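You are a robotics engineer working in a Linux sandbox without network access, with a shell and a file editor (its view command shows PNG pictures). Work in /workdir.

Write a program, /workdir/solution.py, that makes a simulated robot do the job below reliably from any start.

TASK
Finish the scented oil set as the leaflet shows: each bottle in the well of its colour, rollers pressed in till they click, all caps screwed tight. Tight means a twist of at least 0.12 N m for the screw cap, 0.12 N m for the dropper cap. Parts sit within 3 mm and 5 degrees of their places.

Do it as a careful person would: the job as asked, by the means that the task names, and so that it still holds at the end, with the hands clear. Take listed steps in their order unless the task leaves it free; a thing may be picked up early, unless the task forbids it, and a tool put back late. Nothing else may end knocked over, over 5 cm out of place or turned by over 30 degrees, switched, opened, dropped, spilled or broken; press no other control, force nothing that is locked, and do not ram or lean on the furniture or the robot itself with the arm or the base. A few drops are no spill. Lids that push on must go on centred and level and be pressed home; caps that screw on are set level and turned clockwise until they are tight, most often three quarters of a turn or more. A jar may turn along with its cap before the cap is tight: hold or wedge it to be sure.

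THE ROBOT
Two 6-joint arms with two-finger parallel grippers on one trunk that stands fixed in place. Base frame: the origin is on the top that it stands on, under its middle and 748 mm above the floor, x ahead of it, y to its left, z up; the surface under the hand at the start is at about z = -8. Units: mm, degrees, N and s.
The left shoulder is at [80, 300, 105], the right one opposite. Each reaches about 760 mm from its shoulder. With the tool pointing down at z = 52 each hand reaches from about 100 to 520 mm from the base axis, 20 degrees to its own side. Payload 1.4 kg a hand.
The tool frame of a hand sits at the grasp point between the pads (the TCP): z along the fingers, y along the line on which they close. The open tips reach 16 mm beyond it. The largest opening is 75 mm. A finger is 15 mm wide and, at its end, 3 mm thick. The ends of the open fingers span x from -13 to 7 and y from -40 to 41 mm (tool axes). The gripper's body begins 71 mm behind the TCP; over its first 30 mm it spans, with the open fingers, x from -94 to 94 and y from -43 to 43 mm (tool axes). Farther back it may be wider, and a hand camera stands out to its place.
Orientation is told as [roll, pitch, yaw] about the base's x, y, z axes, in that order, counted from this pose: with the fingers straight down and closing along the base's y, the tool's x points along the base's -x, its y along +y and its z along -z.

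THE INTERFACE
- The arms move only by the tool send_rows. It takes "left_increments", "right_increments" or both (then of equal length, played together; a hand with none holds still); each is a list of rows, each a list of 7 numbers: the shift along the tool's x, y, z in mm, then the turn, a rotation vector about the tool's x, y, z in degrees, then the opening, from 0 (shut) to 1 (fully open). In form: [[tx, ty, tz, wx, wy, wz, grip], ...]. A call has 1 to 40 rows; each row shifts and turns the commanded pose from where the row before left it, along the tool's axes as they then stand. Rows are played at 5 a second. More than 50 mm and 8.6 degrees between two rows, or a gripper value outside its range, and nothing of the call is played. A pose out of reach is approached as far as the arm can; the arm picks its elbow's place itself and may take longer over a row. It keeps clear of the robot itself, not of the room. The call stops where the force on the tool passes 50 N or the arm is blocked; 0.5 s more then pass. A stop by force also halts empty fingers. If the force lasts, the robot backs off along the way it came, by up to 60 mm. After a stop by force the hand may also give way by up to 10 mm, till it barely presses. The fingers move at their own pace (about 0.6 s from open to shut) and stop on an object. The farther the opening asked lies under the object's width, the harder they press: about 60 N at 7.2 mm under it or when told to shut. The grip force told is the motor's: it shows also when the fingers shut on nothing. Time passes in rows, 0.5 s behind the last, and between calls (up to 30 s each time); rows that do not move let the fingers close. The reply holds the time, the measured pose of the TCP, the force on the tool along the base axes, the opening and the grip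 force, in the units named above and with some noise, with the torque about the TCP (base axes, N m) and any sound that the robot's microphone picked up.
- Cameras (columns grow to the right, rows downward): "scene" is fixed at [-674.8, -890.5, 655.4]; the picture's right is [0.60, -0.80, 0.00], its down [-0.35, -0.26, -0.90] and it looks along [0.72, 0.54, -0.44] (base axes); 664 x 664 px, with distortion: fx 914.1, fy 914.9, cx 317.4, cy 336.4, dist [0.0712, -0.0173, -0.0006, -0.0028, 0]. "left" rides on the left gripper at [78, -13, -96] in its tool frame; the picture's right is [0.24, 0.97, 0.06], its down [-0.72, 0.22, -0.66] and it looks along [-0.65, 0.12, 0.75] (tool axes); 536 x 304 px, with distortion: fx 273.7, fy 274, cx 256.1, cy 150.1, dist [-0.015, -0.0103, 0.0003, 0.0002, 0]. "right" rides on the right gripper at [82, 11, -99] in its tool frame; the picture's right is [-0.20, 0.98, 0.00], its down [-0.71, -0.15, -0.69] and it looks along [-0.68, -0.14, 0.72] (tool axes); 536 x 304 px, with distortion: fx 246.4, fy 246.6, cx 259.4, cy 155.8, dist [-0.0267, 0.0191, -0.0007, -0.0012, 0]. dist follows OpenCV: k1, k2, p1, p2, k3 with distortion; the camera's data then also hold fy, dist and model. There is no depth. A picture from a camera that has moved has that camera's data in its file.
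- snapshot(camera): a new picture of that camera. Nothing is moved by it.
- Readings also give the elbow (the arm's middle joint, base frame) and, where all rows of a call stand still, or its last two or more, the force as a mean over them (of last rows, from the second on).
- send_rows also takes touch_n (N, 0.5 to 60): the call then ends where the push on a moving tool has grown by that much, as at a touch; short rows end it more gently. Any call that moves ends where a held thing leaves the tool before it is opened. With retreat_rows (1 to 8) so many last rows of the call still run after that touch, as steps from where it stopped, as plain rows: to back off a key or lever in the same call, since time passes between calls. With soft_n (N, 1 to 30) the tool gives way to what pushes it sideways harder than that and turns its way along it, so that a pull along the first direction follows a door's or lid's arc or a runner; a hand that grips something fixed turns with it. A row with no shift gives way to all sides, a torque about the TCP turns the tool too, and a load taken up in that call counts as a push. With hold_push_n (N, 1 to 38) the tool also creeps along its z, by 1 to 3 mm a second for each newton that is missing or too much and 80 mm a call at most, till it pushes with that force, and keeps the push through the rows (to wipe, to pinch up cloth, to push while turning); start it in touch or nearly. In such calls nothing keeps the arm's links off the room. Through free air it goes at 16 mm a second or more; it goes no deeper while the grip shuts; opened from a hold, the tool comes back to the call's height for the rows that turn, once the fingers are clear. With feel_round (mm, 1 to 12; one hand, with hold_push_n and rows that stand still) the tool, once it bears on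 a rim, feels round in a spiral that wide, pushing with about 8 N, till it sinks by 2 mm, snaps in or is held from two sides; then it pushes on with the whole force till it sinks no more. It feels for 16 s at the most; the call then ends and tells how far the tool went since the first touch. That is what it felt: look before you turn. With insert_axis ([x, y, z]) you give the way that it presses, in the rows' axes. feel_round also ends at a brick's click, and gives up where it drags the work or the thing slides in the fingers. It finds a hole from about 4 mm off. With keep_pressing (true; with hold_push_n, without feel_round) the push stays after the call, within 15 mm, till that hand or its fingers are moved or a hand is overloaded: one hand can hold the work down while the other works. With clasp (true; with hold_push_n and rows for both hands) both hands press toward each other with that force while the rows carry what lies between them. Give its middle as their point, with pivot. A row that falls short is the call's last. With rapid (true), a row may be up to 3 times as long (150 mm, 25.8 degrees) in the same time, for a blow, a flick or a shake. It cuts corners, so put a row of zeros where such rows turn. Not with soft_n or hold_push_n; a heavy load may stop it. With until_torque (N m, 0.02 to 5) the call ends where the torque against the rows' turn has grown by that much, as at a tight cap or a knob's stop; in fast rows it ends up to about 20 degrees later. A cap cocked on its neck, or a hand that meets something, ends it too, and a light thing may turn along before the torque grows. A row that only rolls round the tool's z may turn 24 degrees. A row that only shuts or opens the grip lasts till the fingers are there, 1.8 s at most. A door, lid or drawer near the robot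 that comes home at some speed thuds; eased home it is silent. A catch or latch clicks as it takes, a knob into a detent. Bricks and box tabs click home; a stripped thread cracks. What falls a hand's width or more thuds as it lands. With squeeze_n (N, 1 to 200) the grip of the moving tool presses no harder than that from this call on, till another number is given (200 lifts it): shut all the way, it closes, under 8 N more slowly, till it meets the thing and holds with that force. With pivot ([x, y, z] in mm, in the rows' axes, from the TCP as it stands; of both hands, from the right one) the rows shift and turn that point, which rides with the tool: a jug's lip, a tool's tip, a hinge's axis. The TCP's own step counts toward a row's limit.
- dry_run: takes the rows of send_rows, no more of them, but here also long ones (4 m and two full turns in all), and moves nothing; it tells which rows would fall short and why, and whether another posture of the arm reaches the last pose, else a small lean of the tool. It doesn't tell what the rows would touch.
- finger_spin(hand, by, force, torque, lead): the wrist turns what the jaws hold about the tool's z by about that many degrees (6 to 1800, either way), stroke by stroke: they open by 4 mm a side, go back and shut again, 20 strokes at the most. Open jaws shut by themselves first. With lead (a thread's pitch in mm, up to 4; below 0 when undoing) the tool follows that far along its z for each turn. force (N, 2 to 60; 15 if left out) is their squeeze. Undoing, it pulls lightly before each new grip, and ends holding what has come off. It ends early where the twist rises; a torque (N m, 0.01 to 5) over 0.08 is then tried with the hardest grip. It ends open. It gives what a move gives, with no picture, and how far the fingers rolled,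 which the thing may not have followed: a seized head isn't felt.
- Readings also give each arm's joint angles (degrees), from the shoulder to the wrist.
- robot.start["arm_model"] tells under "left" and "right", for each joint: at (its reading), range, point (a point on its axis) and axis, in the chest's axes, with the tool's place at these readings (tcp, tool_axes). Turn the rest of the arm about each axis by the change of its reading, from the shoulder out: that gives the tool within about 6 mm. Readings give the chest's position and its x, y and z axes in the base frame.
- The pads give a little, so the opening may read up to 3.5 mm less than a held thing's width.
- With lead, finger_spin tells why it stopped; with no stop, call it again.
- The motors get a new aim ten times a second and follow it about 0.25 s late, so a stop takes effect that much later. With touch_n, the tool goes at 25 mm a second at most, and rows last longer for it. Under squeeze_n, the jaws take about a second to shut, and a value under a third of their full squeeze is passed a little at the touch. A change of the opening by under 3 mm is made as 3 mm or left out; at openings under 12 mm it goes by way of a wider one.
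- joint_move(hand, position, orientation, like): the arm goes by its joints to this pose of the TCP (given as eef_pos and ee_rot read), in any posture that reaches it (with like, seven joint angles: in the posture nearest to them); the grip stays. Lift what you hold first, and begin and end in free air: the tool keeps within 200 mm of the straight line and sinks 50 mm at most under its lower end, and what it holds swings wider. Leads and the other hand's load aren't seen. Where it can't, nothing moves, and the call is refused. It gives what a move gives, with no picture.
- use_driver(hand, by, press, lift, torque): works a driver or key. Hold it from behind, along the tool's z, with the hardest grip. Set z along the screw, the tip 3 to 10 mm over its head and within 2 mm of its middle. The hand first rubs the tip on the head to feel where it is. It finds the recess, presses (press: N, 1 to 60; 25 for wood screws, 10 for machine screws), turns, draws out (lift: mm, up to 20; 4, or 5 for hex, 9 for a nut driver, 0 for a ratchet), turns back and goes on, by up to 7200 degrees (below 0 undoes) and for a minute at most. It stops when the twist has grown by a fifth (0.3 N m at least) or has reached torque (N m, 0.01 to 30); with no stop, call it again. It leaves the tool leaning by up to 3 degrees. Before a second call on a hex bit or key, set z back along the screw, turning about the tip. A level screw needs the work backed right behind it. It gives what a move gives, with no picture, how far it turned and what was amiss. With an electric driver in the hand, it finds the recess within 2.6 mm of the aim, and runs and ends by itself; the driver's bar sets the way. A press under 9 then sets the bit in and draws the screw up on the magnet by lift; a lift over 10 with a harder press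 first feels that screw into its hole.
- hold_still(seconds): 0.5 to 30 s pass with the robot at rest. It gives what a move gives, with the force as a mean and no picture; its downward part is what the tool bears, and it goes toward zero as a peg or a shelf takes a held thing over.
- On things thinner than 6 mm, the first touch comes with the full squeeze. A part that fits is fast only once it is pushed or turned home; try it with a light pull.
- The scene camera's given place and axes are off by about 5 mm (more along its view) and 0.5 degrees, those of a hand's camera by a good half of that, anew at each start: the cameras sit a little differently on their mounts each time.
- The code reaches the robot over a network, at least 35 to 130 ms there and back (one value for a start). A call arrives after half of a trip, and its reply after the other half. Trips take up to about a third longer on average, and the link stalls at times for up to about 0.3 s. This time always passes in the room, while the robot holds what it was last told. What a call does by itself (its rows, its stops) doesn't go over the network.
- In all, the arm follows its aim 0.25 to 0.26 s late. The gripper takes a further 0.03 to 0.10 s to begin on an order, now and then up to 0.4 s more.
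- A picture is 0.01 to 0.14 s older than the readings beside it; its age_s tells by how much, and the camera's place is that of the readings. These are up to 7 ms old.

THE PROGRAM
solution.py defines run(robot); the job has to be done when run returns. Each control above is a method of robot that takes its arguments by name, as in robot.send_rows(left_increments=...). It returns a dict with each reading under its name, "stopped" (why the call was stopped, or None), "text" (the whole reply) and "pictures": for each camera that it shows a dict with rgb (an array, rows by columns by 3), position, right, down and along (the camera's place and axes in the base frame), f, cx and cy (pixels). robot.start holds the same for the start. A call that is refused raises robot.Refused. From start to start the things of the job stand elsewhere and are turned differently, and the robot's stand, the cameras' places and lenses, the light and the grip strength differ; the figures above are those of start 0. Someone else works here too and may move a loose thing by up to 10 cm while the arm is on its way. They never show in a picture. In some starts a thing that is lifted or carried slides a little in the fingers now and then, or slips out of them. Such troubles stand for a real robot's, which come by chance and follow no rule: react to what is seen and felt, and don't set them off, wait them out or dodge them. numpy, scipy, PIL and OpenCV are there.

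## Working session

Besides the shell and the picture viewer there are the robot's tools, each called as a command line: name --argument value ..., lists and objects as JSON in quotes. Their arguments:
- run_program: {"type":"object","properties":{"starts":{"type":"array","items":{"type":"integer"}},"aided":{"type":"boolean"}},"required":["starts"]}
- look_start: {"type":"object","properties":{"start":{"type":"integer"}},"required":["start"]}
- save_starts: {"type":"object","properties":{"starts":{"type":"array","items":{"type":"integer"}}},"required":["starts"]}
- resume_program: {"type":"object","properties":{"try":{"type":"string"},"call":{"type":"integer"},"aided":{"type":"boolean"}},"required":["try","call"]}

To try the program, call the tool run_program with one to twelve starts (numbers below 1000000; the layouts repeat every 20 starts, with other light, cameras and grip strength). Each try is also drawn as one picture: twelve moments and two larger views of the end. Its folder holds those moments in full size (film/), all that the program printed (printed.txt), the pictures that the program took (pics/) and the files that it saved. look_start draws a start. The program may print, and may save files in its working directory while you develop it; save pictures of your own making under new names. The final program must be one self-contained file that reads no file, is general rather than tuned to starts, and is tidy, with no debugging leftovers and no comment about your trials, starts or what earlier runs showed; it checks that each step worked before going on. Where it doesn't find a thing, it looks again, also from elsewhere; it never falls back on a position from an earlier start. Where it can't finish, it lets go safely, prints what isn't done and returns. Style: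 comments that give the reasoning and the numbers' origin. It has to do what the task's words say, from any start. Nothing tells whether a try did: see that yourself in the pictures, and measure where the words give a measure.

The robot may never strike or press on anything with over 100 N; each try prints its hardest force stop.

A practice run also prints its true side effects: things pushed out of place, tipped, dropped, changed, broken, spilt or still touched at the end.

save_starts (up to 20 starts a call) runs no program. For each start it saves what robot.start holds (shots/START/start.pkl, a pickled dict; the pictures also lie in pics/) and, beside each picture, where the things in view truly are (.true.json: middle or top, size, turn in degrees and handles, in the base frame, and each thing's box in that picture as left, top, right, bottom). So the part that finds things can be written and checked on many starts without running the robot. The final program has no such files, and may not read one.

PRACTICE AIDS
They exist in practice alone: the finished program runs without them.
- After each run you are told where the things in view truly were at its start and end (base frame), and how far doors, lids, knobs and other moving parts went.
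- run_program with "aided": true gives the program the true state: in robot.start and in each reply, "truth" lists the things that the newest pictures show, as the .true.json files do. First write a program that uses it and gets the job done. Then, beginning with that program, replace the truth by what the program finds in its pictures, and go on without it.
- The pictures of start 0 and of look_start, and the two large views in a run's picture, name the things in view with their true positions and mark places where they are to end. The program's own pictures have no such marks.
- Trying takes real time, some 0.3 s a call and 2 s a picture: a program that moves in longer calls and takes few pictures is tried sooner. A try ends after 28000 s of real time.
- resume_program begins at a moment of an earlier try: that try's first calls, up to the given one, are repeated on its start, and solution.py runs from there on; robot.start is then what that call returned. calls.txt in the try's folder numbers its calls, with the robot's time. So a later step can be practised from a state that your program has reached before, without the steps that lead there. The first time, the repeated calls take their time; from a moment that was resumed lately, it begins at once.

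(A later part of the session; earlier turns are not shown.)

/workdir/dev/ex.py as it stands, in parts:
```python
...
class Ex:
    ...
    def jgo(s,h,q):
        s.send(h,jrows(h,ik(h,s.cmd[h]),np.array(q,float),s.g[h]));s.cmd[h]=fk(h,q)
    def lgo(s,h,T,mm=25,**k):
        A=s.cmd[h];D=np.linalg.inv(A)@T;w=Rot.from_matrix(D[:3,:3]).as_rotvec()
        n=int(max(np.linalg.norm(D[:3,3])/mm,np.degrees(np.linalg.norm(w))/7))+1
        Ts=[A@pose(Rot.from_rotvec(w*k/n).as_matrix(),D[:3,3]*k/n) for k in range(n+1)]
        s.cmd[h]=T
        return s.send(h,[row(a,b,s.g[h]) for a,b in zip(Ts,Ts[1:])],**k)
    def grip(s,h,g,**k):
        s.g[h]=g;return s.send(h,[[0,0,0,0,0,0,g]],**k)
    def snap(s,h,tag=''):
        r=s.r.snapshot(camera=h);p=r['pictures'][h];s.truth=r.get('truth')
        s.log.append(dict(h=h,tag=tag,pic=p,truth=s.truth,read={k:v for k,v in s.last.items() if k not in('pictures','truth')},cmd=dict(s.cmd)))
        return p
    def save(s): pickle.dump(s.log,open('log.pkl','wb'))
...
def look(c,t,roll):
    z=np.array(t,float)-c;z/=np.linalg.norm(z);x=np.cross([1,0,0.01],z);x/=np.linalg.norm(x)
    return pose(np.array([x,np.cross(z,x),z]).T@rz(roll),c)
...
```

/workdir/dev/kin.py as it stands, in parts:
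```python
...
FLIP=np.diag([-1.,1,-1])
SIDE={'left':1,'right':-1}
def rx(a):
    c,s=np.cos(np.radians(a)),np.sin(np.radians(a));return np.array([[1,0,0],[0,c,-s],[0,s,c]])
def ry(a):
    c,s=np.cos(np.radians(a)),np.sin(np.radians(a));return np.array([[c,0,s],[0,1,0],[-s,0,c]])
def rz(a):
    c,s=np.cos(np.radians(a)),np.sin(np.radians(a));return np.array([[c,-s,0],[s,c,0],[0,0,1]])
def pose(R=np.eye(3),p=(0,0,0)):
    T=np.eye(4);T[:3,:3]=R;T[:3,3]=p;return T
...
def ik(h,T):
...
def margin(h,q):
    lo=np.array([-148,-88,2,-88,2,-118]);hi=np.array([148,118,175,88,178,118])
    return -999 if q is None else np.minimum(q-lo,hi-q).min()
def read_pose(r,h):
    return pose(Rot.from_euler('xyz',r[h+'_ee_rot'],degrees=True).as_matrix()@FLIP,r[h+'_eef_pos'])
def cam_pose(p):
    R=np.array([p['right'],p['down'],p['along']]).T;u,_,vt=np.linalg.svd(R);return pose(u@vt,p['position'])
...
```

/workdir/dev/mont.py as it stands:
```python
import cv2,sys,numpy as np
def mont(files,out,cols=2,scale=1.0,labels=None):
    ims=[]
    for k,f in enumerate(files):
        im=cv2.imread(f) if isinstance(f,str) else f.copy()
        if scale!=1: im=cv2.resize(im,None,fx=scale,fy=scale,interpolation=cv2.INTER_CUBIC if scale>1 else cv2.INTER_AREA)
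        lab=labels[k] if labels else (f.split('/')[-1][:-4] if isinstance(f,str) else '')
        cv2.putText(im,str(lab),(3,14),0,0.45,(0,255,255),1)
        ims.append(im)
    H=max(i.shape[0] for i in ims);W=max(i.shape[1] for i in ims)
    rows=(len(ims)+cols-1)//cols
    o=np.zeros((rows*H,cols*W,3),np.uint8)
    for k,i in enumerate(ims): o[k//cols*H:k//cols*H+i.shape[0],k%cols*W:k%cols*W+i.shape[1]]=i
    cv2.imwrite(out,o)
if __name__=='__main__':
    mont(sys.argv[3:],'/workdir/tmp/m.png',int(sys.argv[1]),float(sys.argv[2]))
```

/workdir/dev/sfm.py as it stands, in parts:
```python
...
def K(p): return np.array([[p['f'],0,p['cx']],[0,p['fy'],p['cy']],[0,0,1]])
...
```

```bash
cd /workdir; cat > dev/ident.py <<'E'
import sys;sys.path.insert(0,'/workdir/dev')
from kin import *
import pickle
from scipy.optimize import least_squares
np.set_printoptions(precision=2,suppress=True,linewidth=200)
def chain(h,q):
    A=[pose(rz(q[0]),(60,300*SIDE[h],105)),pose(ry(q[1]),(20,0,0)),pose(ry(q[2]-90),(0,0,264)),pose(ry(q[3]-90),(245,0,60)),pose(rx(90-q[4]),(0,0,-74)),pose(rz(-q[5]))]
    T=[A[0]]
    for a in A[1:]: T.append(T[-1]@a)
    ax=np.array([T[0][:3,2],T[1][:3,1],T[2][:3,1],T[3][:3,1],-T[4][:3,0],-T[5][:3,2]]);o=np.array([t[:3,3] for t in T])
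    return T,ax,o
def grav(h,q):
    T,ax,o=chain(h,q)
    ms=[(1,1.47,(0,0,132)),(2,0.98,(122,0,54)),(3,0.47,(55,0,-60)),(4,0.4,(0,0,-37)),(5,0.7,(5,0,-80))]
    tau=np.zeros(6)
    for k,m,c in ms:
        p=(T[k]@[*c,1])[:3]
        for j in range(k+1): tau[j]+=ax[j]@np.cross((p-o[j])/1000,[0,0,-9.81*m])
    return tau
if __name__=='__main__':
  for run in sys.argv[1:]:
    meta,C,P,info,cnt=pickle.load(open(run+'/ba.pkl','rb'))
    for h in SIDE:
        I=[i for i,m in enumerate(meta) if m['h']==h and cnt[i]>=25]
        Y=[];B={};W=[]
        for i in I:
            m=meta[i];c=m['C'][:3,3];R=m['T'][:3,:3]
            w=Rot.from_matrix(C[i,:3,:3]@m['C'][:3,:3].T).as_rotvec()
            Y.append(np.r_[C[i,:3,3]-c,w])
            T,ax,o=chain(h,m['q']);J=np.c_[np.cross(ax,c-o),ax].T*np.pi/180;tau=grav(h,m['q'])
            E=np.eye(3);Z=np.zeros((3,3))
            f=dict(base=np.c_[np.r_[E,Z],np.r_[np.cross(E,c-o[0]).T,E]*np.pi/180,np.r_[(c-o[0])/100,0,0,0]],
              off=J[:,1:5],mount=np.c_[np.r_[R,Z],np.r_[np.cross(R.T,c-m['T'][:3,3]).T,R]*np.pi/180],
              comp=(J*tau)[:,1:5],gain=J*(m['q']-[0,10,90,60,90,0])/100,back=(J*np.sign(tau))[:,4:],fric=J*np.tanh((ik(h,m['cmd'])-m['q'])/0.2))
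            for k in f: B.setdefault(k,[]).append(f[k])
            cov=np.linalg.inv(info[i])*2+np.diag([0.3]*3+[0.001]*3)**2
            W.append(np.linalg.cholesky(np.linalg.inv(cov)).T)
        Y=np.array(Y);W=np.array(W)
        print(run,h,len(I),'mean',Y.mean(0)*[1,1,1,57,57,57],'std',Y.std(0)*[1,1,1,57,57,57])
        for keys in (['base','mount'],['base','mount','off'],['base','mount','off','comp'],['base','mount','off','gain'],['base','mount','off','back'],['base','mount','off','fric'],list(B)):
            A=np.concatenate([B[k] for k in keys],2);Aw=(W@A).reshape(-1,A.shape[2]);yw=np.einsum('nij,nj->ni',W,Y).ravel()
            x=np.linalg.solve(Aw.T@Aw+np.eye(A.shape[2])*0.003,Aw.T@yw);r=Y-A@x
            print('  ',keys[2:],'chi %.2f'%np.sqrt(np.mean((yw-Aw@x)**2)),r.std(0)*[1,1,1,57,57,57])
        n=0;o=''
        for k in keys: m=B[k][0].shape[1];o+=f' {k} {x[n:n+m]}';n+=m
        print(o)
E
python3 dev/ident.py runs/004_start{3,9,10}
```

```text
runs/004_start3 left 39 mean [ 1.61  0.88 -1.6   1.08  0.94  1.82] std [2.14 2.79 3.17 0.96 0.71 0.25]
   [] chi 5.12 [1.97 2.11 2.67 0.78 0.25 0.22]
   ['off'] chi 1.87 [0.84 1.06 1.45 0.17 0.15 0.17]
   ['off', 'comp'] chi 1.63 [0.91 0.86 1.27 0.12 0.17 0.16]
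   ['off', 'gain'] chi 1.61 [0.98 0.83 1.29 0.12 0.19 0.15]
   ['off', 'back'] chi 1.87 [0.84 1.04 1.45 0.17 0.15 0.17]
   ['off', 'fric'] chi 1.37 [0.58 0.77 1.41 0.16 0.15 0.09]
   ['mount', 'comp', 'gain', 'back', 'fric'] chi 1.10 [0.66 0.57 1.23 0.11 0.15 0.08]
 base [11.25 -4.49 -3.12  0.37 -1.58  0.35 -1.37] off [-0.28  0.04  1.43  0.08] mount [ 0.87  2.7  -2.56 -0.06 -0.12 -1.79] comp [0.05 0.08 0.41 1.1 ] gain [-0.09 -0.23 -0.44  0.15  0.53  0.01] back [ 0.01 -0.01] fric [-0.16 -0.04 -0.01 -0.03 -0.05 -0.07]
runs/004_start3 right 38 mean [-1.72 -0.32  1.77 -0.38 -0.26 -1.1 ] std [3.3  4.56 3.02 0.69 0.88 0.31]
   [] chi 2.94 [1.61 2.06 1.1  0.49 0.28 0.2 ]
   ['off'] chi 1.93 [1.52 1.12 0.88 0.13 0.2  0.19]
   ['off', 'comp'] chi 1.73 [1.69 0.95 0.89 0.13 0.23 0.18]
   ['off', 'gain'] chi 1.77 [1.69 0.94 0.89 0.12 0.23 0.17]
   ['off', 'back'] chi 1.90 [1.55 1.09 0.92 0.13 0.21 0.19]
   ['off', 'fric'] chi 1.27 [1.18 0.8  0.82 0.12 0.19 0.12]
   ['mount', 'comp', 'gain', 'back', 'fric'] chi 0.97 [1.29 0.66 0.76 0.12 0.21 0.09]
 base [10.77  4.41 -5.74  0.57 -2.45  0.31 -2.23] off [ 0.7   0.03  0.04 -0.02] mount [ 8.13  2.89 -5.14  0.21  0.1   1.71] comp [ 0.07  0.03  0.56 -0.13] gain [-0.1  -0.03  0.38  0.57 -0.63  0.07] back [ 0.09 -0.01] fric [-0.17 -0.07 -0.05 -0.02 -0.04 -0.08]
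runs/004_start9 left 39 mean [ 2.25  1.78 -3.81  1.23  1.43 -0.69] std [5.6  5.7  5.05 1.95 0.76 0.36]
   [] chi 9.94 [3.79 4.76 4.56 1.64 0.66 0.36]
   ['off'] chi 1.88 [1.62 1.48 0.79 0.21 0.37 0.19]
   ['off', 'comp'] chi 1.56 [1.62 1.18 0.62 0.16 0.35 0.16]
   ['off', 'gain'] chi 1.62 [1.63 1.18 0.72 0.16 0.36 0.17]
   ['off', 'back'] chi 1.84 [1.6  1.39 0.75 0.19 0.36 0.18]
   ['off', 'fric'] chi 1.44 [1.43 1.19 0.78 0.2  0.35 0.12]
   ['mount', 'comp', 'gain', 'back', 'fric'] chi 1.10 [1.44 0.95 0.61 0.14 0.33 0.08]
 base [ 7.66 -6.22  0.98 -0.17 -1.58  1.14 -1.18] off [ 1.16 -0.16  1.92  1.72] mount [-1.34  6.47  0.76 -0.27 -0.07  1.72] comp [0.02 0.12 0.43 1.18] gain [0.07 0.5  0.13 0.31 0.43 0.07] back [ 0.04 -0.06] fric [-0.15 -0.04 -0.03 -0.05 -0.05 -0.08]
runs/004_start9 right 40 mean [-2.52 -1.43  3.84 -0.14 -0.38  1.16] std [3.69 2.16 2.28 0.56 0.67 0.39]
   [] chi 3.54 [1.25 1.6  1.94 0.36 0.28 0.23]
   ['off'] chi 1.88 [1.11 1.16 0.67 0.14 0.17 0.18]
   ['off', 'comp'] chi 1.73 [1.1  1.03 0.67 0.12 0.16 0.18]
   ['off', 'gain'] chi 1.75 [1.16 0.99 0.65 0.13 0.17 0.17]
   ['off', 'back'] chi 1.86 [1.12 1.14 0.66 0.14 0.18 0.18]
   ['off', 'fric'] chi 1.17 [0.88 0.78 0.68 0.13 0.17 0.09]
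   ['mount', 'comp', 'gain', 'back', 'fric'] chi 0.96 [0.87 0.61 0.63 0.1  0.15 0.08]
 base [ 5.32 -1.44  3.33 -0.13 -1.12  0.48 -0.74] off [-0.48  1.26 -0.81 -0.85] mount [ 4.34 -0.   -4.46 -0.37 -0.22 -0.88] comp [ 0.15 -0.03  0.25  0.92] gain [ 0.04 -1.7  -0.44 -0.28  0.57 -0.01] back [0.04 0.04] fric [-0.2  -0.03 -0.02 -0.04 -0.05 -0.05]
runs/004_start10 left 37 mean [-0.34 -0.01 -0.5   0.64 -0.29 -0.97] std [3.48 4.48 3.4  0.65 0.44 0.35]
   [] chi 4.39 [1.67 0.96 2.56 0.36 0.35 0.33]
   ['off'] chi 1.70 [0.81 0.73 0.77 0.13 0.18 0.16]
   ['off', 'comp'] chi 1.48 [0.85 0.78 0.67 0.11 0.16 0.15]
   ['off', 'gain'] chi 1.55 [0.85 0.78 0.73 0.11 0.18 0.15]
   ['off', 'back'] chi 1.67 [0.82 0.71 0.78 0.12 0.18 0.16]
   ['off', 'fric'] chi 1.46 [0.75 0.64 0.69 0.12 0.16 0.13]
   ['mount', 'comp', 'gain', 'back', 'fric'] chi 1.20 [0.78 0.61 0.59 0.09 0.14 0.12]
 base [-1.83 -0.9   3.6  -0.57  0.49 -0.63 -0.27] off [-0.06  0.03 -1.74 -1.19] mount [-1.82  3.35 -4.38 -0.33 -0.3   0.54] comp [0.12 0.06 0.53 1.78] gain [-0.   -0.63  0.55  0.74  1.38  0.06] back [ 0.04 -0.06] fric [-0.11 -0.04 -0.02 -0.03 -0.03 -0.08]
runs/004_start10 right 36 mean [-0.14 -0.29  0.77  0.23  0.12  1.06] std [2.97 3.34 2.4  0.66 0.82 0.38]
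   [] chi 3.80 [1.03 1.02 2.35 0.2  0.35 0.18]
   ['off'] chi 1.69 [1.03 0.95 0.67 0.12 0.19 0.14]
   ['off', 'comp'] chi 1.47 [1.08 0.7  0.59 0.09 0.17 0.14]
   ['off', 'gain'] chi 1.50 [1.11 0.76 0.63 0.08 0.17 0.14]
   ['off', 'back'] chi 1.66 [1.05 0.97 0.66 0.11 0.19 0.15]
   ['off', 'fric'] chi 1.38 [0.91 0.89 0.6  0.11 0.17 0.12]
   ['mount', 'comp', 'gain', 'back', 'fric'] chi 1.07 [0.95 0.64 0.51 0.08 0.15 0.11]
 base [-4.57  0.78  8.94 -0.6   0.76 -0.79 -0.13] off [-0.54  0.56 -1.6  -1.03] mount [ 1.32 -2.21 -1.03  0.07  0.02 -1.88] comp [0.1  0.01 0.44 1.21] gain [ 0.24 -0.36  0.3   0.37  0.54  0.11] back [-0.01 -0.11] fric [-0.13 -0.05 -0.01 -0.02 -0.05 -0.05]
```

```bash
cd /workdir; cat > solution.py <<'E'
import sys;sys.path.insert(0,'/workdir/dev')
from ex import *
def run(robot):
    e=Ex(robot);tr=e.truth
    for h in SIDE: e.jgo(h,[40*SIDE[h],-25,110,70,90,0])
    def visit(h,p,views,tag):
        az=np.degrees(np.arctan2(p[1]-300*SIDE[h],p[0]-60))
        for tilt,yaw,off in views:
            T=pose(rz(az+yaw)@ry(-tilt)@FLIP,np.array(p)+rz(az+yaw)@off)
            U=T.copy();U[2,3]=110
            if min(margin(h,ik(h,T)),margin(h,ik(h,U)))<1: print('no',tag,tilt,yaw);continue
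            e.jgo(h,ik(h,U));e.lgo(h,T);e.snap(h,tag);e.log[-1]['p']=p;e.lgo(h,U)
    V=[(30,0,[25,0,28]),(0,0,[20,0,28]),(25,60,[25,0,28]),(25,-60,[25,0,28])]
    visit('right',[224,-81,1],V[:2]+V[3:],'roller')
    visit('right',[247,-318,1],[(0,0,[20,0,28]),(0,-90,[20,0,28]),(20,-90,[25,0,28]),(20,90,[25,0,28])],'roller')
    visit('right',[453,-19,5],[(25,0,[10,0,45]),(0,0,[10,0,28]),(0,90,[10,0,28]),(0,-80,[10,0,28])],'cap')
    visit('right',[427,-319,6],[(25,0,[20,0,30]),(0,0,[20,0,28]),(0,45,[20,0,28]),(0,-100,[20,0,28])],'dropper')
    e.jgo('right',[-40,-25,110,70,90,0])
    B=[(45,0,[0,0,15]),(45,0,[25,0,25]),(0,0,[0,0,20])]
    visit('left',[455,400,50],[(30,0,[10,0,45]),(0,0,[0,0,20]),(40,-70,[10,0,15])],'mari')
    visit('left',[319,339,50],[(30,0,[10,0,15]),(0,0,[0,0,10]),(45,-70,[10,0,5]),(45,-70,[30,0,15])],'rose')
    e.save()
E
```

```text
(no output)
```

run_program --starts '[10]' --aided true

```text
start 10: the program ran to its end; ended at 98 s after 75 calls; force stops 0; side effects: none; picture: runs/005_start10/film.png
truly, at the start (base frame, mm): lavender oil bottle middle [255.0, 235.0, 27.0], turned 10.0 degrees; rose oil bottle middle [319.0, 339.0, 27.0], turned 52.0 degrees; mint oil bottle middle [399.0, 252.0, 27.0], turned 139.0 degrees; marigold oil bottle middle [455.0, 400.0, 28.0], turned -13.0 degrees; roller insert middle [247.0, -318.0, 1.0], turned 64.0 degrees; screw cap middle [282.0, -129.0, 5.0], turned -19.0 degrees; roller insert middle [273.0, -78.0, 1.0], turned -137.0 degrees; screw cap middle [206.0, 87.0, 5.0], turned -159.0 degrees; roller insert middle [224.0, -81.0, 1.0], turned 156.0 degrees; screw cap middle [453.0, -19.0, 5.0], turned -117.0 degrees; dropper cap middle [427.0, -319.0, 6.0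], turned -45.0 degrees; leaflet middle [618.0, 139.0, 131.0], turned -86.0 degrees; lavender jar middle [618.0, -433.0, 57.0], turned -55.0 degrees; mint jar middle [703.0, -341.0, 68.0], turned -145.0 degrees; camomile jar middle [672.0, 576.0, 68.0], turned -111.0 degrees
truly, at the end (base frame, mm): lavender oil bottle middle [255.0, 235.0, 27.0], turned 10.0 degrees; rose oil bottle middle [319.0, 339.0, 27.0], turned 52.0 degrees; mint oil bottle middle [399.0, 252.0, 27.0], turned 139.0 degrees; marigold oil bottle middle [455.0, 400.0, 28.0], turned -13.0 degrees; roller insert middle [247.0, -318.0, 1.0], turned 64.0 degrees; screw cap middle [282.0, -129.0, 5.0], turned -19.0 degrees; roller insert middle [273.0, -78.0, 1.0], turned -137.0 degrees; screw cap middle [206.0, 87.0, 5.0], turned -159.0 degrees; roller insert middle [224.0, -81.0, 1.0], turned 156.0 degrees; screw cap middle [453.0, -19.0, 5.0], turned -117.0 degrees; dropper cap middle [427.0, -319.0, 6.0], turned -45.0 degrees; leaflet middle [618.0, 139.0, 131.0], turned -86.0 degrees; lavender jar middle [618.0, -433.0, 57.0], turned -55.0 degrees
no cap 0 0
no cap 0 90
no cap 0 -80
no mari 0 0
```

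```bash
cd /workdir; cat > tmp/v.py <<'E'
import sys;sys.path.insert(0,'dev')
from mont import *
from kin import *
import pickle
L=pickle.load(open('runs/005_start10/log.pkl','rb'))
ims=[]
for l in L:
    p=l['pic'];c=np.linalg.inv(cam_pose(p))@[*l['p'],1];u=c[:2]/c[2]*p['f']+[p['cx'],p['cy']]
    s={'roller':4,'cap':3.5}.get(l['tag'],1.9)
    ims.append(cv2.warpAffine(p['rgb'][:,:,::-1],np.array([[s,0,160-s*u[0]],[0,s,160-s*u[1]]]),(320,320),flags=cv2.INTER_CUBIC)[::-1,::-1])
mont(ims,'tmp/m.png',5,1,list(range(len(ims))))
E
python3 tmp/v.py
```

```text
(no output)
```

View /workdir/tmp/m.png

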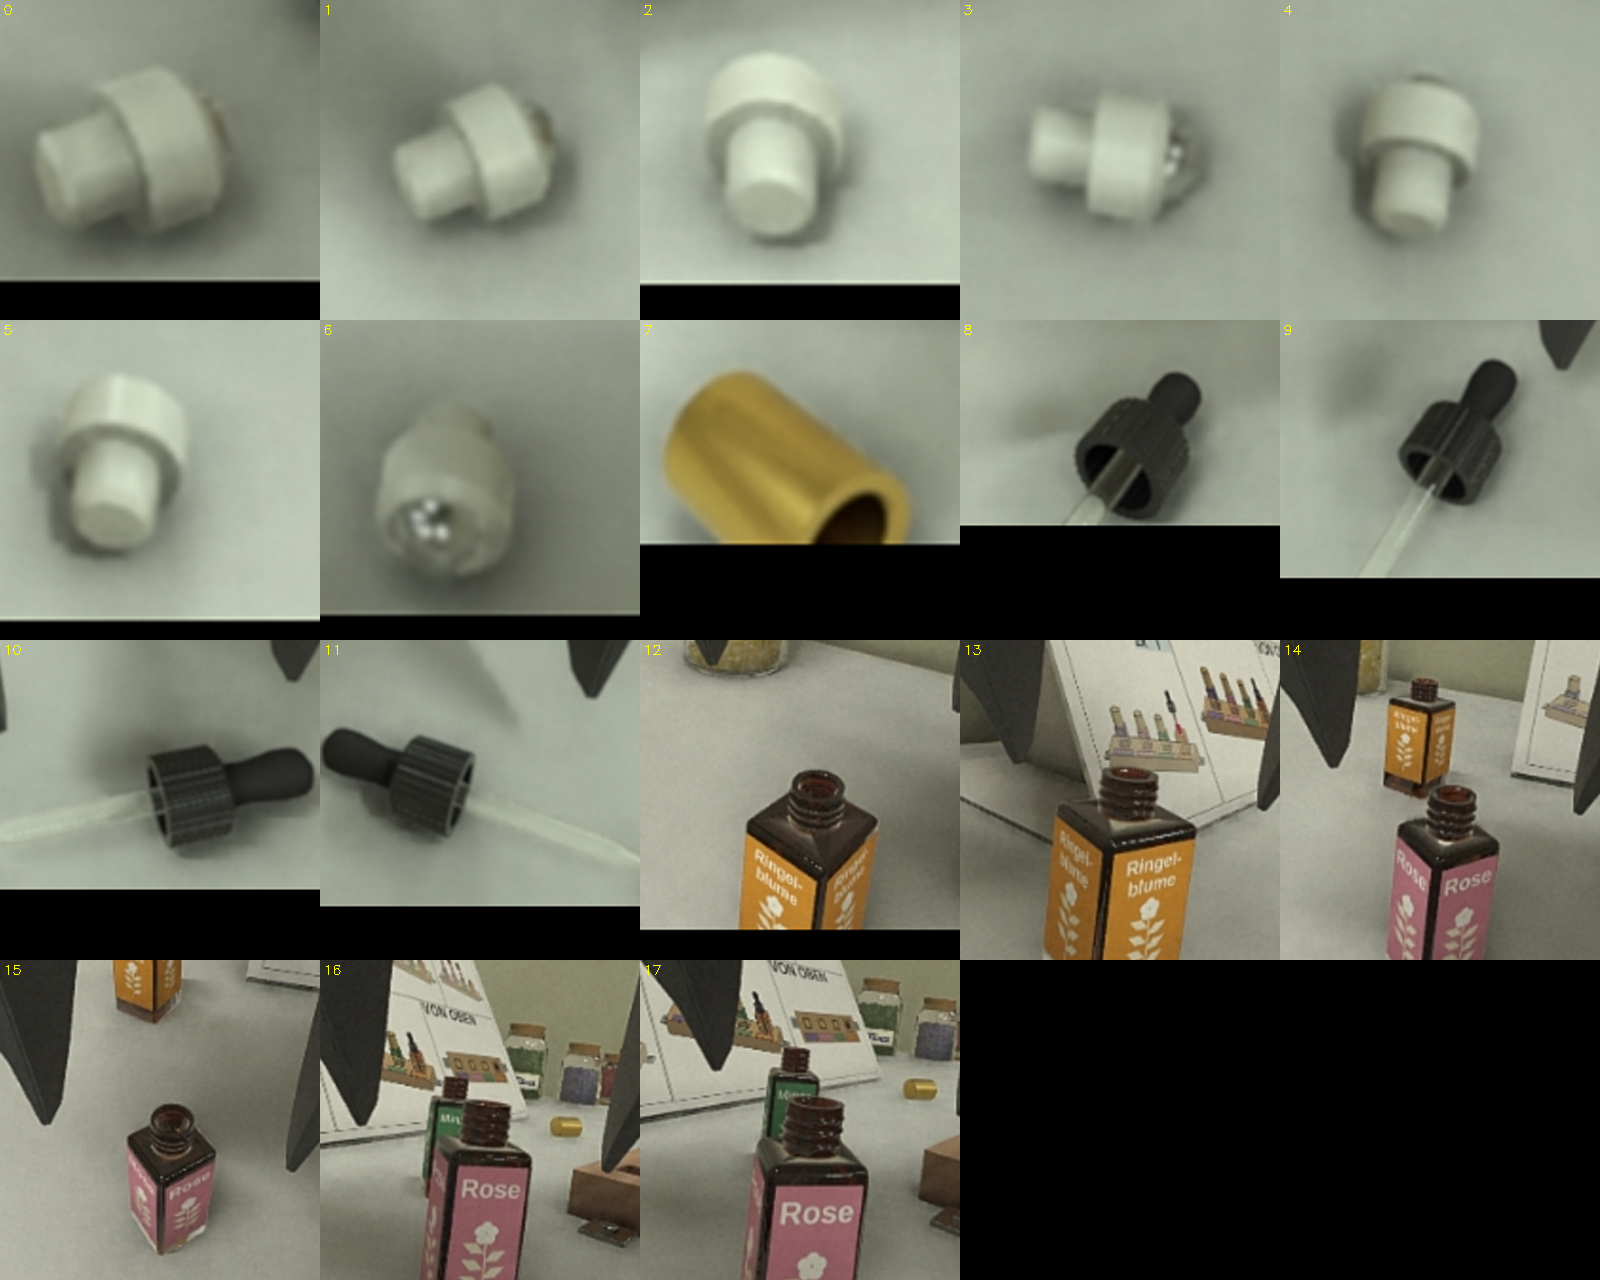

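```bash
cd /workdir; cat > tmp/ortho.py <<'E'
import sys;sys.path.insert(0,'dev')
from sfm import *
from mont import mont
def proj(p,C,P):
    c=(P-C[:3,3])@C[:3,:3]
    return cv2.projectPoints(c.reshape(-1,1,3),np.zeros(3),np.zeros(3),K(p),np.array(p['dist']))[0].reshape(*P.shape[:-1],2).astype(np.float32)
d=pickle.load(open('shots/10/start.pkl','rb'));p=d['pictures']['scene']
ims=[]
ys,xs=np.meshgrid(np.arange(240,-280,-1/3),np.arange(400,230,-1/3))
uv=proj(p,cam_pose(p),np.stack([xs,ys,xs*0+18],-1));im=cv2.remap(p['rgb'][:,:,::-1],uv[...,0],uv[...,1],cv2.INTER_CUBIC)
cv2.imwrite('tmp/m.png',im)
E
python3 tmp/ortho.py
cat > solution.py <<'E'
import sys;sys.path.insert(0,'/workdir/dev')
from ex import *
def run(robot):
    e=Ex(robot)
    for h in SIDE: e.jgo(h,[0,-25,110,70,90,0])
    best=max(((margin('left',q),tuple(q)) for r in range(0,360,10) for q in [ik('left',look(np.array([230.,120,200]),[260,-170,190],r)@pose(rx(-8))@np.linalg.inv(e.X['left']))] if q is not None))
    e.jgo('left',best[1])
    for g in (1,0.2):
        e.grip('right',g)
        for yaw in (-70,-30,0,45,90,135):
            q=ik('right',pose(rz(yaw)@FLIP,[250,-150,110]))
            if margin('right',q)<1: print('no',yaw);continue
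            e.jgo('right',q);e.snap('left','hand')
    e.jgo('right',[0,-25,110,70,90,0])
    best=max(((margin('left',q),tuple(q)) for r in range(0,360,10) for q in [ik('left',look(np.array([200.,60,200]),[260,-100,200],r)@np.linalg.inv(e.X['left']))] if q is not None))
    e.jgo('left',best[1])
    c=e.cmd['left']@e.X['left'];p=(c@[0,-35,95,1])[:3]
    for roll in (-100,-50,0,50,100):
        for g in (0.25,):
            T=pose(rz(35)@ry(-100)@rz(roll)@FLIP,p);q=ik('right',T);print(q)
    e.save()
E
```

```text
(no output)
```

View /workdir/tmp/m.png

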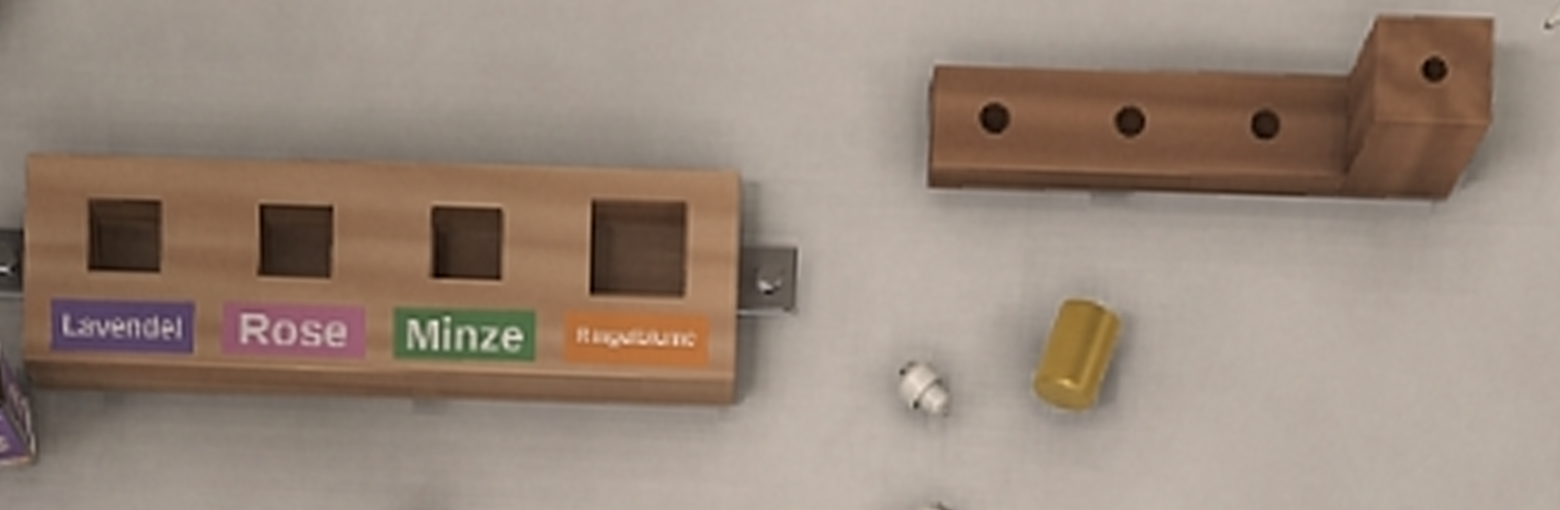

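run_program --starts '[10]'

```text
start 10: the program ran to its end; ended at 43 s after 31 calls; force stops 0; side effects: none; picture: runs/006_start10/film.png
truly, at the start (base frame, mm): lavender oil bottle middle [255.0, 235.0, 27.0], turned 10.0 degrees; rose oil bottle middle [319.0, 339.0, 27.0], turned 52.0 degrees; mint oil bottle middle [399.0, 252.0, 27.0], turned 139.0 degrees; marigold oil bottle middle [455.0, 400.0, 28.0], turned -13.0 degrees; roller insert middle [247.0, -318.0, 1.0], turned 64.0 degrees; screw cap middle [282.0, -129.0, 5.0], turned -19.0 degrees; roller insert middle [273.0, -78.0, 1.0], turned -137.0 degrees; screw cap middle [206.0, 87.0, 5.0], turned -159.0 degrees; roller insert middle [224.0, -81.0, 1.0], turned 156.0 degrees; screw cap middle [453.0, -19.0, 5.0], turned -117.0 degrees; dropper cap middle [427.0, -319.0, 6.0], turned -45.0 degrees; leaflet middle [618.0, 139.0, 131.0], turned -86.0 degrees; lavender jar middle [618.0, -433.0, 57.0], turned -55.0 degrees; mint jar middle [703.0, -341.0, 68.0], turned -145.0 degrees; camomile jar middle [672.0, 576.0, 68.0], turned -111.0 degrees
truly, at the end (base frame, mm): lavender oil bottle middle [255.0, 235.0, 27.0], turned 10.0 degrees; rose oil bottle middle [319.0, 339.0, 27.0], turned 52.0 degrees; mint oil bottle middle [399.0, 252.0, 27.0], turned 139.0 degrees; marigold oil bottle middle [455.0, 400.0, 28.0], turned -13.0 degrees; roller insert middle [247.0, -318.0, 1.0], turned 64.0 degrees; roller insert middle [224.0, -81.0, 1.0], turned 156.0 degrees; screw cap middle [453.0, -19.0, 5.0], turned -117.0 degrees; dropper cap middle [427.0, -319.0, 6.0], turned -45.0 degrees; lavender jar middle [618.0, -433.0, 57.0], turned -55.0 degrees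; leaflet middle [618.0, 139.0, 131.0], turned -86.0 degrees
[  61.2    6.7  176.5 -104.3  115.7   95.1]
[ 65.  -15.4 173.7 -79.8 119.5  44.3]
[ 74.5 -15.5 168.7 -76.1 128.8  -8.1]
[ 81.1  -1.6 165.3 -88.  135.2 -60.2]
[  81.7   15.2  164.5 -104.2  135.8 -110.4]
```

```bash
cd /workdir; cat > tmp/v.py <<'E'
import sys;sys.path.insert(0,'dev')
from sfm import *
from mont import mont
def proj(p,C,P):
    c=(P-C[:3,3])@C[:3,:3]
    return cv2.projectPoints(c.reshape(-1,1,3),np.zeros(3),np.zeros(3),K(p),np.array(p['dist']))[0].reshape(*P.shape[:-1],2).astype(np.float32)
L=pickle.load(open('runs/006_start10/log.pkl','rb'))
ims=[];lab=[]
for l in L:
    p=l['pic'];T=read_pose(l['read'],'right');C=np.linalg.inv(T)@cam_pose(p)
    v=C[:3,3]*[1,1,0];az=np.degrees(np.arctan2(v[1],v[0]));v/=np.linalg.norm(v);r=np.cross([0,0,-1],v)
    a,z=np.meshgrid(np.arange(-110,110,1/1.8),np.arange(-200,30,1/1.8))
    uv=proj(p,C,a[...,None]*r+z[...,None]*[0,0,1]);im=cv2.remap(p['rgb'][:,:,::-1],uv[...,0],uv[...,1],cv2.INTER_CUBIC)
    im=(255*(im/255)**0.6).astype(np.uint8)
    for x in range(-100,101,20):
        for y in range(-180,21,20): cv2.circle(im,(int((x+110)*1.8),int((y+200)*1.8)),2 if x==y==0 else 0,(0,0,255),2 if x==0 or y==0 else 1)
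    ims.append(im);lab.append('az %.0f z %.0f'%(az,C[2,3]))
print(lab)
k=[0,2,3,4,5,6,8,10]
mont([ims[i] for i in k],'tmp/m.png',4,1,[lab[i] for i in k])
E
python3 tmp/v.py
```

```text
['az 16 z -87', 'az 56 z -94', 'az 85 z -94', 'az 130 z -92', 'az 175 z -93', 'az -140 z -91', 'az 17 z -92', 'az 56 z -94', 'az 86 z -93', 'az 130 z -92', 'az 175 z -93', 'az -140 z -91']
```

View /workdir/tmp/m.png

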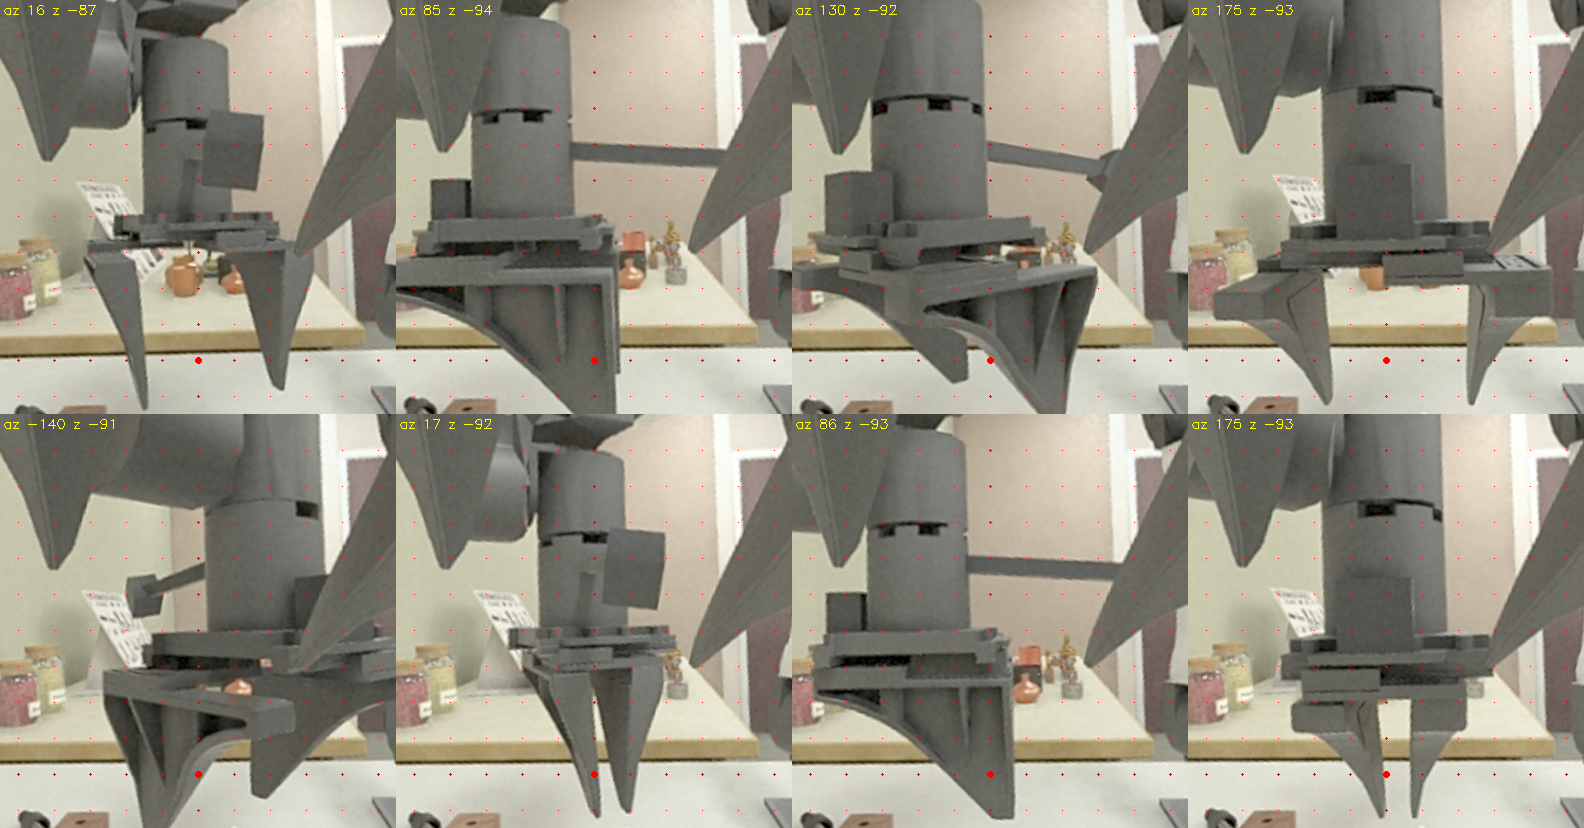

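```bash
cd /workdir; cat > tmp/kp.py <<'E'
import sys;sys.path.insert(0,'dev')
from ident import *
for s in (3,9,10):
    L=pickle.load(open(f'runs/004_start{s}/log.pkl','rb'))
    for h in SIDE:
        D=[];Tq=[];G=[]
        for l in L:
            if l['h']!=h or l['tag']=='grip': continue
            r=l['read'];T=read_pose(r,h);q=ik(h,T);_,ax,o=chain(h,q)
            Tq.append(np.cross(ax,(T[:3,3]-o)/1000)@r[h+'_force']+ax@r[h+'_moment']);D.append(ik(h,l['cmd'][h])-q);G.append(grav(h,q))
        D=np.array(D);Tq=np.array(Tq);G=np.array(G);out=[]
        for j in range(6):
            A=np.c_[D[:,j],np.ones(len(D))];x=np.linalg.lstsq(A,Tq[:,j],rcond=None)[0]
            out.append([x[0]*57.3,x[1],(Tq[:,j]-A@x).std(),np.percentile(D[:,j],15),np.percentile(D[:,j],85)])
        o=np.array(out).T;print(s,h,'K',o[0].round(),'b',o[1],'res',o[2],'lag',o[3],o[4])
E
python3 tmp/kp.py
```

```text
3 left K [  0.   7. -59.  21.  -3.  -2.] b [-0.03  0.05  0.01 -0.03 -0.03  0.03] res [0.43 0.28 0.48 0.5  0.14 0.12] lag [-0.26 -0.7  -0.64 -0.63 -0.33 -0.3 ] [0.54 0.79 0.78 0.49 0.68 0.76]
3 right K [-15.  15. -68.  12.   3.  -6.] b [ 0.01  0.13  0.11  0.13  0.03 -0.02] res [0.46 0.32 0.67 0.66 0.15 0.13] lag [-0.34 -0.58 -0.66 -0.67 -0.53 -0.64] [0.45 0.81 0.64 0.35 0.58 0.59]
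9 left K [-15.  17. -67.  31.   4.  -8.] b [ 0.06  0.08  0.1   0.17 -0.02  0.03] res [0.47 0.39 0.72 0.64 0.14 0.13] lag [-0.38 -0.54 -1.01 -0.4  -0.47 -0.43] [0.42 0.73 0.54 0.62 0.73 0.68]
9 right K [-46.   7. -43.   9.  -0.  -2.] b [-0.02  0.06  0.06  0.1   0.03  0.01] res [0.54 0.37 0.73 0.6  0.18 0.13] lag [-0.35 -0.59 -0.86 -0.78 -0.73 -0.49] [0.43 0.85 0.75 0.51 0.45 0.43]
10 left K [-22.  12. -49.  12.  -3.  -3.] b [ 0.1   0.08  0.01 -0.02  0.01 -0.02] res [0.39 0.3  0.65 0.55 0.2  0.12] lag [-0.37 -0.74 -0.91 -0.72 -0.54 -0.47] [0.42 0.51 1.05 0.47 0.75 0.69]
10 right K [-15.  11. -55.  24.  -6.  -7.] b [ 0.03  0.15  0.24  0.24  0.02 -0.01] res [0.57 0.34 0.78 0.7  0.15 0.17] lag [-0.33 -0.82 -0.67 -0.66 -0.69 -0.56] [0.35 0.87 0.81 0.22 0.66 0.36]
```

save_starts --starts '[20,21,22,23,24,25,26,27,28,29,30,31,32,33,34,35,36,37,38,39]'

```text
shots/20: start.pkl, pics/000_scene.true.json, pics/000_right.true.json, pics/000_left.true.json
shots/21: start.pkl, pics/000_scene.true.json, pics/000_right.true.json, pics/000_left.true.json
shots/22: start.pkl, pics/000_scene.true.json, pics/000_right.true.json, pics/000_left.true.json
shots/23: start.pkl, pics/000_scene.true.json, pics/000_right.true.json, pics/000_left.true.json
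shots/24: start.pkl, pics/000_scene.true.json, pics/000_right.true.json, pics/000_left.true.json
shots/25: start.pkl, pics/000_scene.true.json, pics/000_right.true.json, pics/000_left.true.json
shots/26: start.pkl, pics/000_scene.true.json, pics/000_right.true.json, pics/000_left.true.json
shots/27: start.pkl, pics/000_scene.true.json, pics/000_right.true.json, pics/000_left.true.json
shots/28: start.pkl, pics/000_scene.true.json, pics/000_right.true.json, pics/000_left.true.json
shots/29: start.pkl, pics/000_scene.true.json, pics/000_right.true.json, pics/000_left.true.json
shots/30: start.pkl, pics/000_scene.true.json, pics/000_right.true.json, pics/000_left.true.json
shots/31: start.pkl, pics/000_scene.true.json, pics/000_right.true.json, pics/000_left.true.json
shots/32: start.pkl, pics/000_scene.true.json, pics/000_right.true.json, pics/000_left.true.json
shots/33: start.pkl, pics/000_scene.true.json, pics/000_right.true.json, pics/000_left.true.json
shots/34: start.pkl, pics/000_scene.true.json, pics/000_right.true.json, pics/000_left.true.json
shots/35: start.pkl, pics/000_scene.true.json, pics/000_right.true.json, pics/000_left.true.json
shots/36: start.pkl, pics/000_scene.true.json, pics/000_right.true.json, pics/000_left.true.json
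shots/37: start.pkl, pics/000_scene.true.json, pics/000_right.true.json, pics/000_left.true.json
shots/38: start.pkl, pics/000_scene.true.json, pics/000_right.true.json, pics/000_left.true.json
shots/39: start.pkl, pics/000_scene.true.json, pics/000_right.true.json, pics/000_left.true.json
```

```bash
cd /workdir; python3 -c "
import json
for s in (10,30,3,23):
    d=json.load(open(f'shots/{s}/pics/000_scene.true.json'))
    print('--',s,json.load(open(f'shots/{s}/pics/000_scene.json'))['position'],json.load(open(f'shots/{s}/pics/000_left.json'))['f'])
    print('; '.join(f\"{t['name'].replace(' oil bottle','')} {[int(v) for v in t['centre']]} {[int(v) for v in t['size']][1:]} y{int(t['yaw'])}\" for t in d['things'][:6]))
"; python3 dev/mont.py 5 0.6 shots/{20..29}/pics/000_{left,right}.png
```

```text
-- 10 [-122.2, 17.5, 1021.2] 238.7
lavender [255, 235, 27] [23, 64] y10; rose [319, 339, 27] [23, 64] y52; mint [399, 252, 27] [23, 64] y139; marigold [455, 400, 28] [30, 68] y-13; roller insert [247, -318, 1] [14, 20] y64; screw cap [282, -129, 5] [22, 28] y-19
-- 30 [52.4, -857.7, 317.2] 273.5
lavender [255, 235, 27] [23, 64] y10; rose [319, 339, 27] [23, 64] y52; mint [399, 252, 27] [23, 64] y139; marigold [455, 400, 28] [30, 68] y-13; roller insert [247, -318, 1] [14, 20] y64; screw cap [282, -129, 5] [22, 28] y-19
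-- 3 [122.9, 124.0, 1023.6] 248.0
lavender [404, 75, 30] [23, 66] y-34; rose [507, 371, 30] [23, 66] y-45; mint [284, 151, 30] [23, 66] y-83; marigold [195, 109, 32] [31, 70] y-91; roller insert [431, -180, 4] [15, 20] y157; screw cap [422, -70, 8] [22, 29] y-55
-- 23 [95.2, -126.7, 1001.2] 283.7
lavender [404, 75, 30] [23, 66] y-34; rose [507, 371, 30] [23, 66] y-45; mint [284, 151, 30] [23, 66] y-83; marigold [195, 109, 32] [31, 70] y-91; roller insert [431, -180, 4] [15, 20] y157; screw cap [422, -70, 8] [22, 29] y125
```

View /workdir/tmp/m.png

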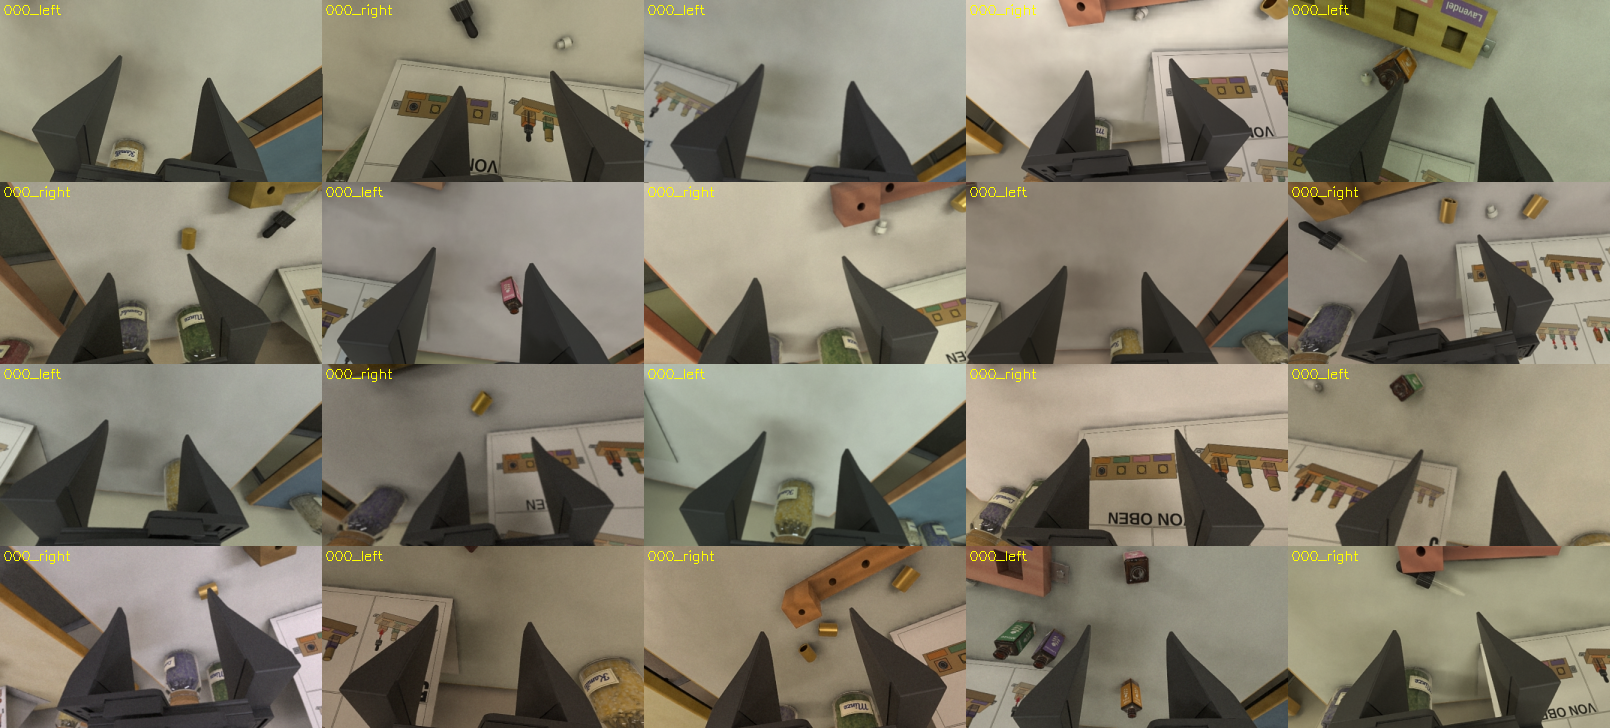

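```bash
cd /workdir; cat > solution.py <<'E'
import sys;sys.path.insert(0,'/workdir/dev')
from ex import *
def run(robot):
    e=Ex(robot);h='right';f=open('out.txt','w')
    def show(tag):
        r=e.last;extra={k:v for k,v in r.items() if not k.startswith(('left_','right_','chest')) and k not in('text','t','pictures','truth') and v and 'allow' not in k}
        print(tag,r['t'],r[h+'_eef_pos'],r[h+'_ee_rot'],'F',r[h+'_force'],r[h+'_moment'],extra or '',file=f)
    def raw(tag,rows,**k): e.last=robot.send_rows(right_increments=rows,**k);show(tag)
    e.grip(h,0.2)
    e.lgo(h,pose(FLIP,[330,-420,30]));show('above')
    for i in range(9): raw('down3',[[0,0,3 if i else 12,0,0,0,.2]])
    raw('up',[[0,0,-18,0,0,0,.2]]*2)
    raw('touch4',[[0,0,2,0,0,0,.2]]*20,touch_n=4)
    raw('zero',[[0,0,0,0,0,0,.2]]*2)
    raw('up10',[[0,0,-10,0,0,0,.2]])
    raw('touch2',[[0,0,1,0,0,0,.2]]*20,touch_n=2)
    raw('push10',[[0,0,0,0,0,0,.2]]*10,hold_push_n=10)
    raw('push35',[[0,0,0,0,0,0,.2]]*15,hold_push_n=35,keep_pressing=True)
    raw('zero',[[0,0,0,0,0,0,.2]]*2)
    raw('up10',[[0,0,-10,0,0,0,.2]])
    raw('up10',[[0,0,-10,0,0,0,.2]])
    raw('push3',[[0,0,0,0,0,0,.2]]*15,hold_push_n=3)
    raw('feel',[[0,0,0,0,0,0,.2]]*5,hold_push_n=10,feel_round=3)
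    raw('up10',[[0,0,-10,0,0,0,.2]])
    raw('up10',[[0,0,-10,0,0,0,.2]])
    for i in range(3): raw('roll',[[0,0,0,0,0,5,.2]]*4,until_torque=0.1)
    for i in range(3): raw('roll',[[0,0,0,0,0,-5,.2]]*4,until_torque=0.05)
    raw('soft',[[0,0,0,0,0,0,.2]]*5,soft_n=1)
    e.last=robot.finger_spin(hand=h,by=200,force=15,torque=0.2,lead=2);show('spin')
E
```

```text
(no output)
```

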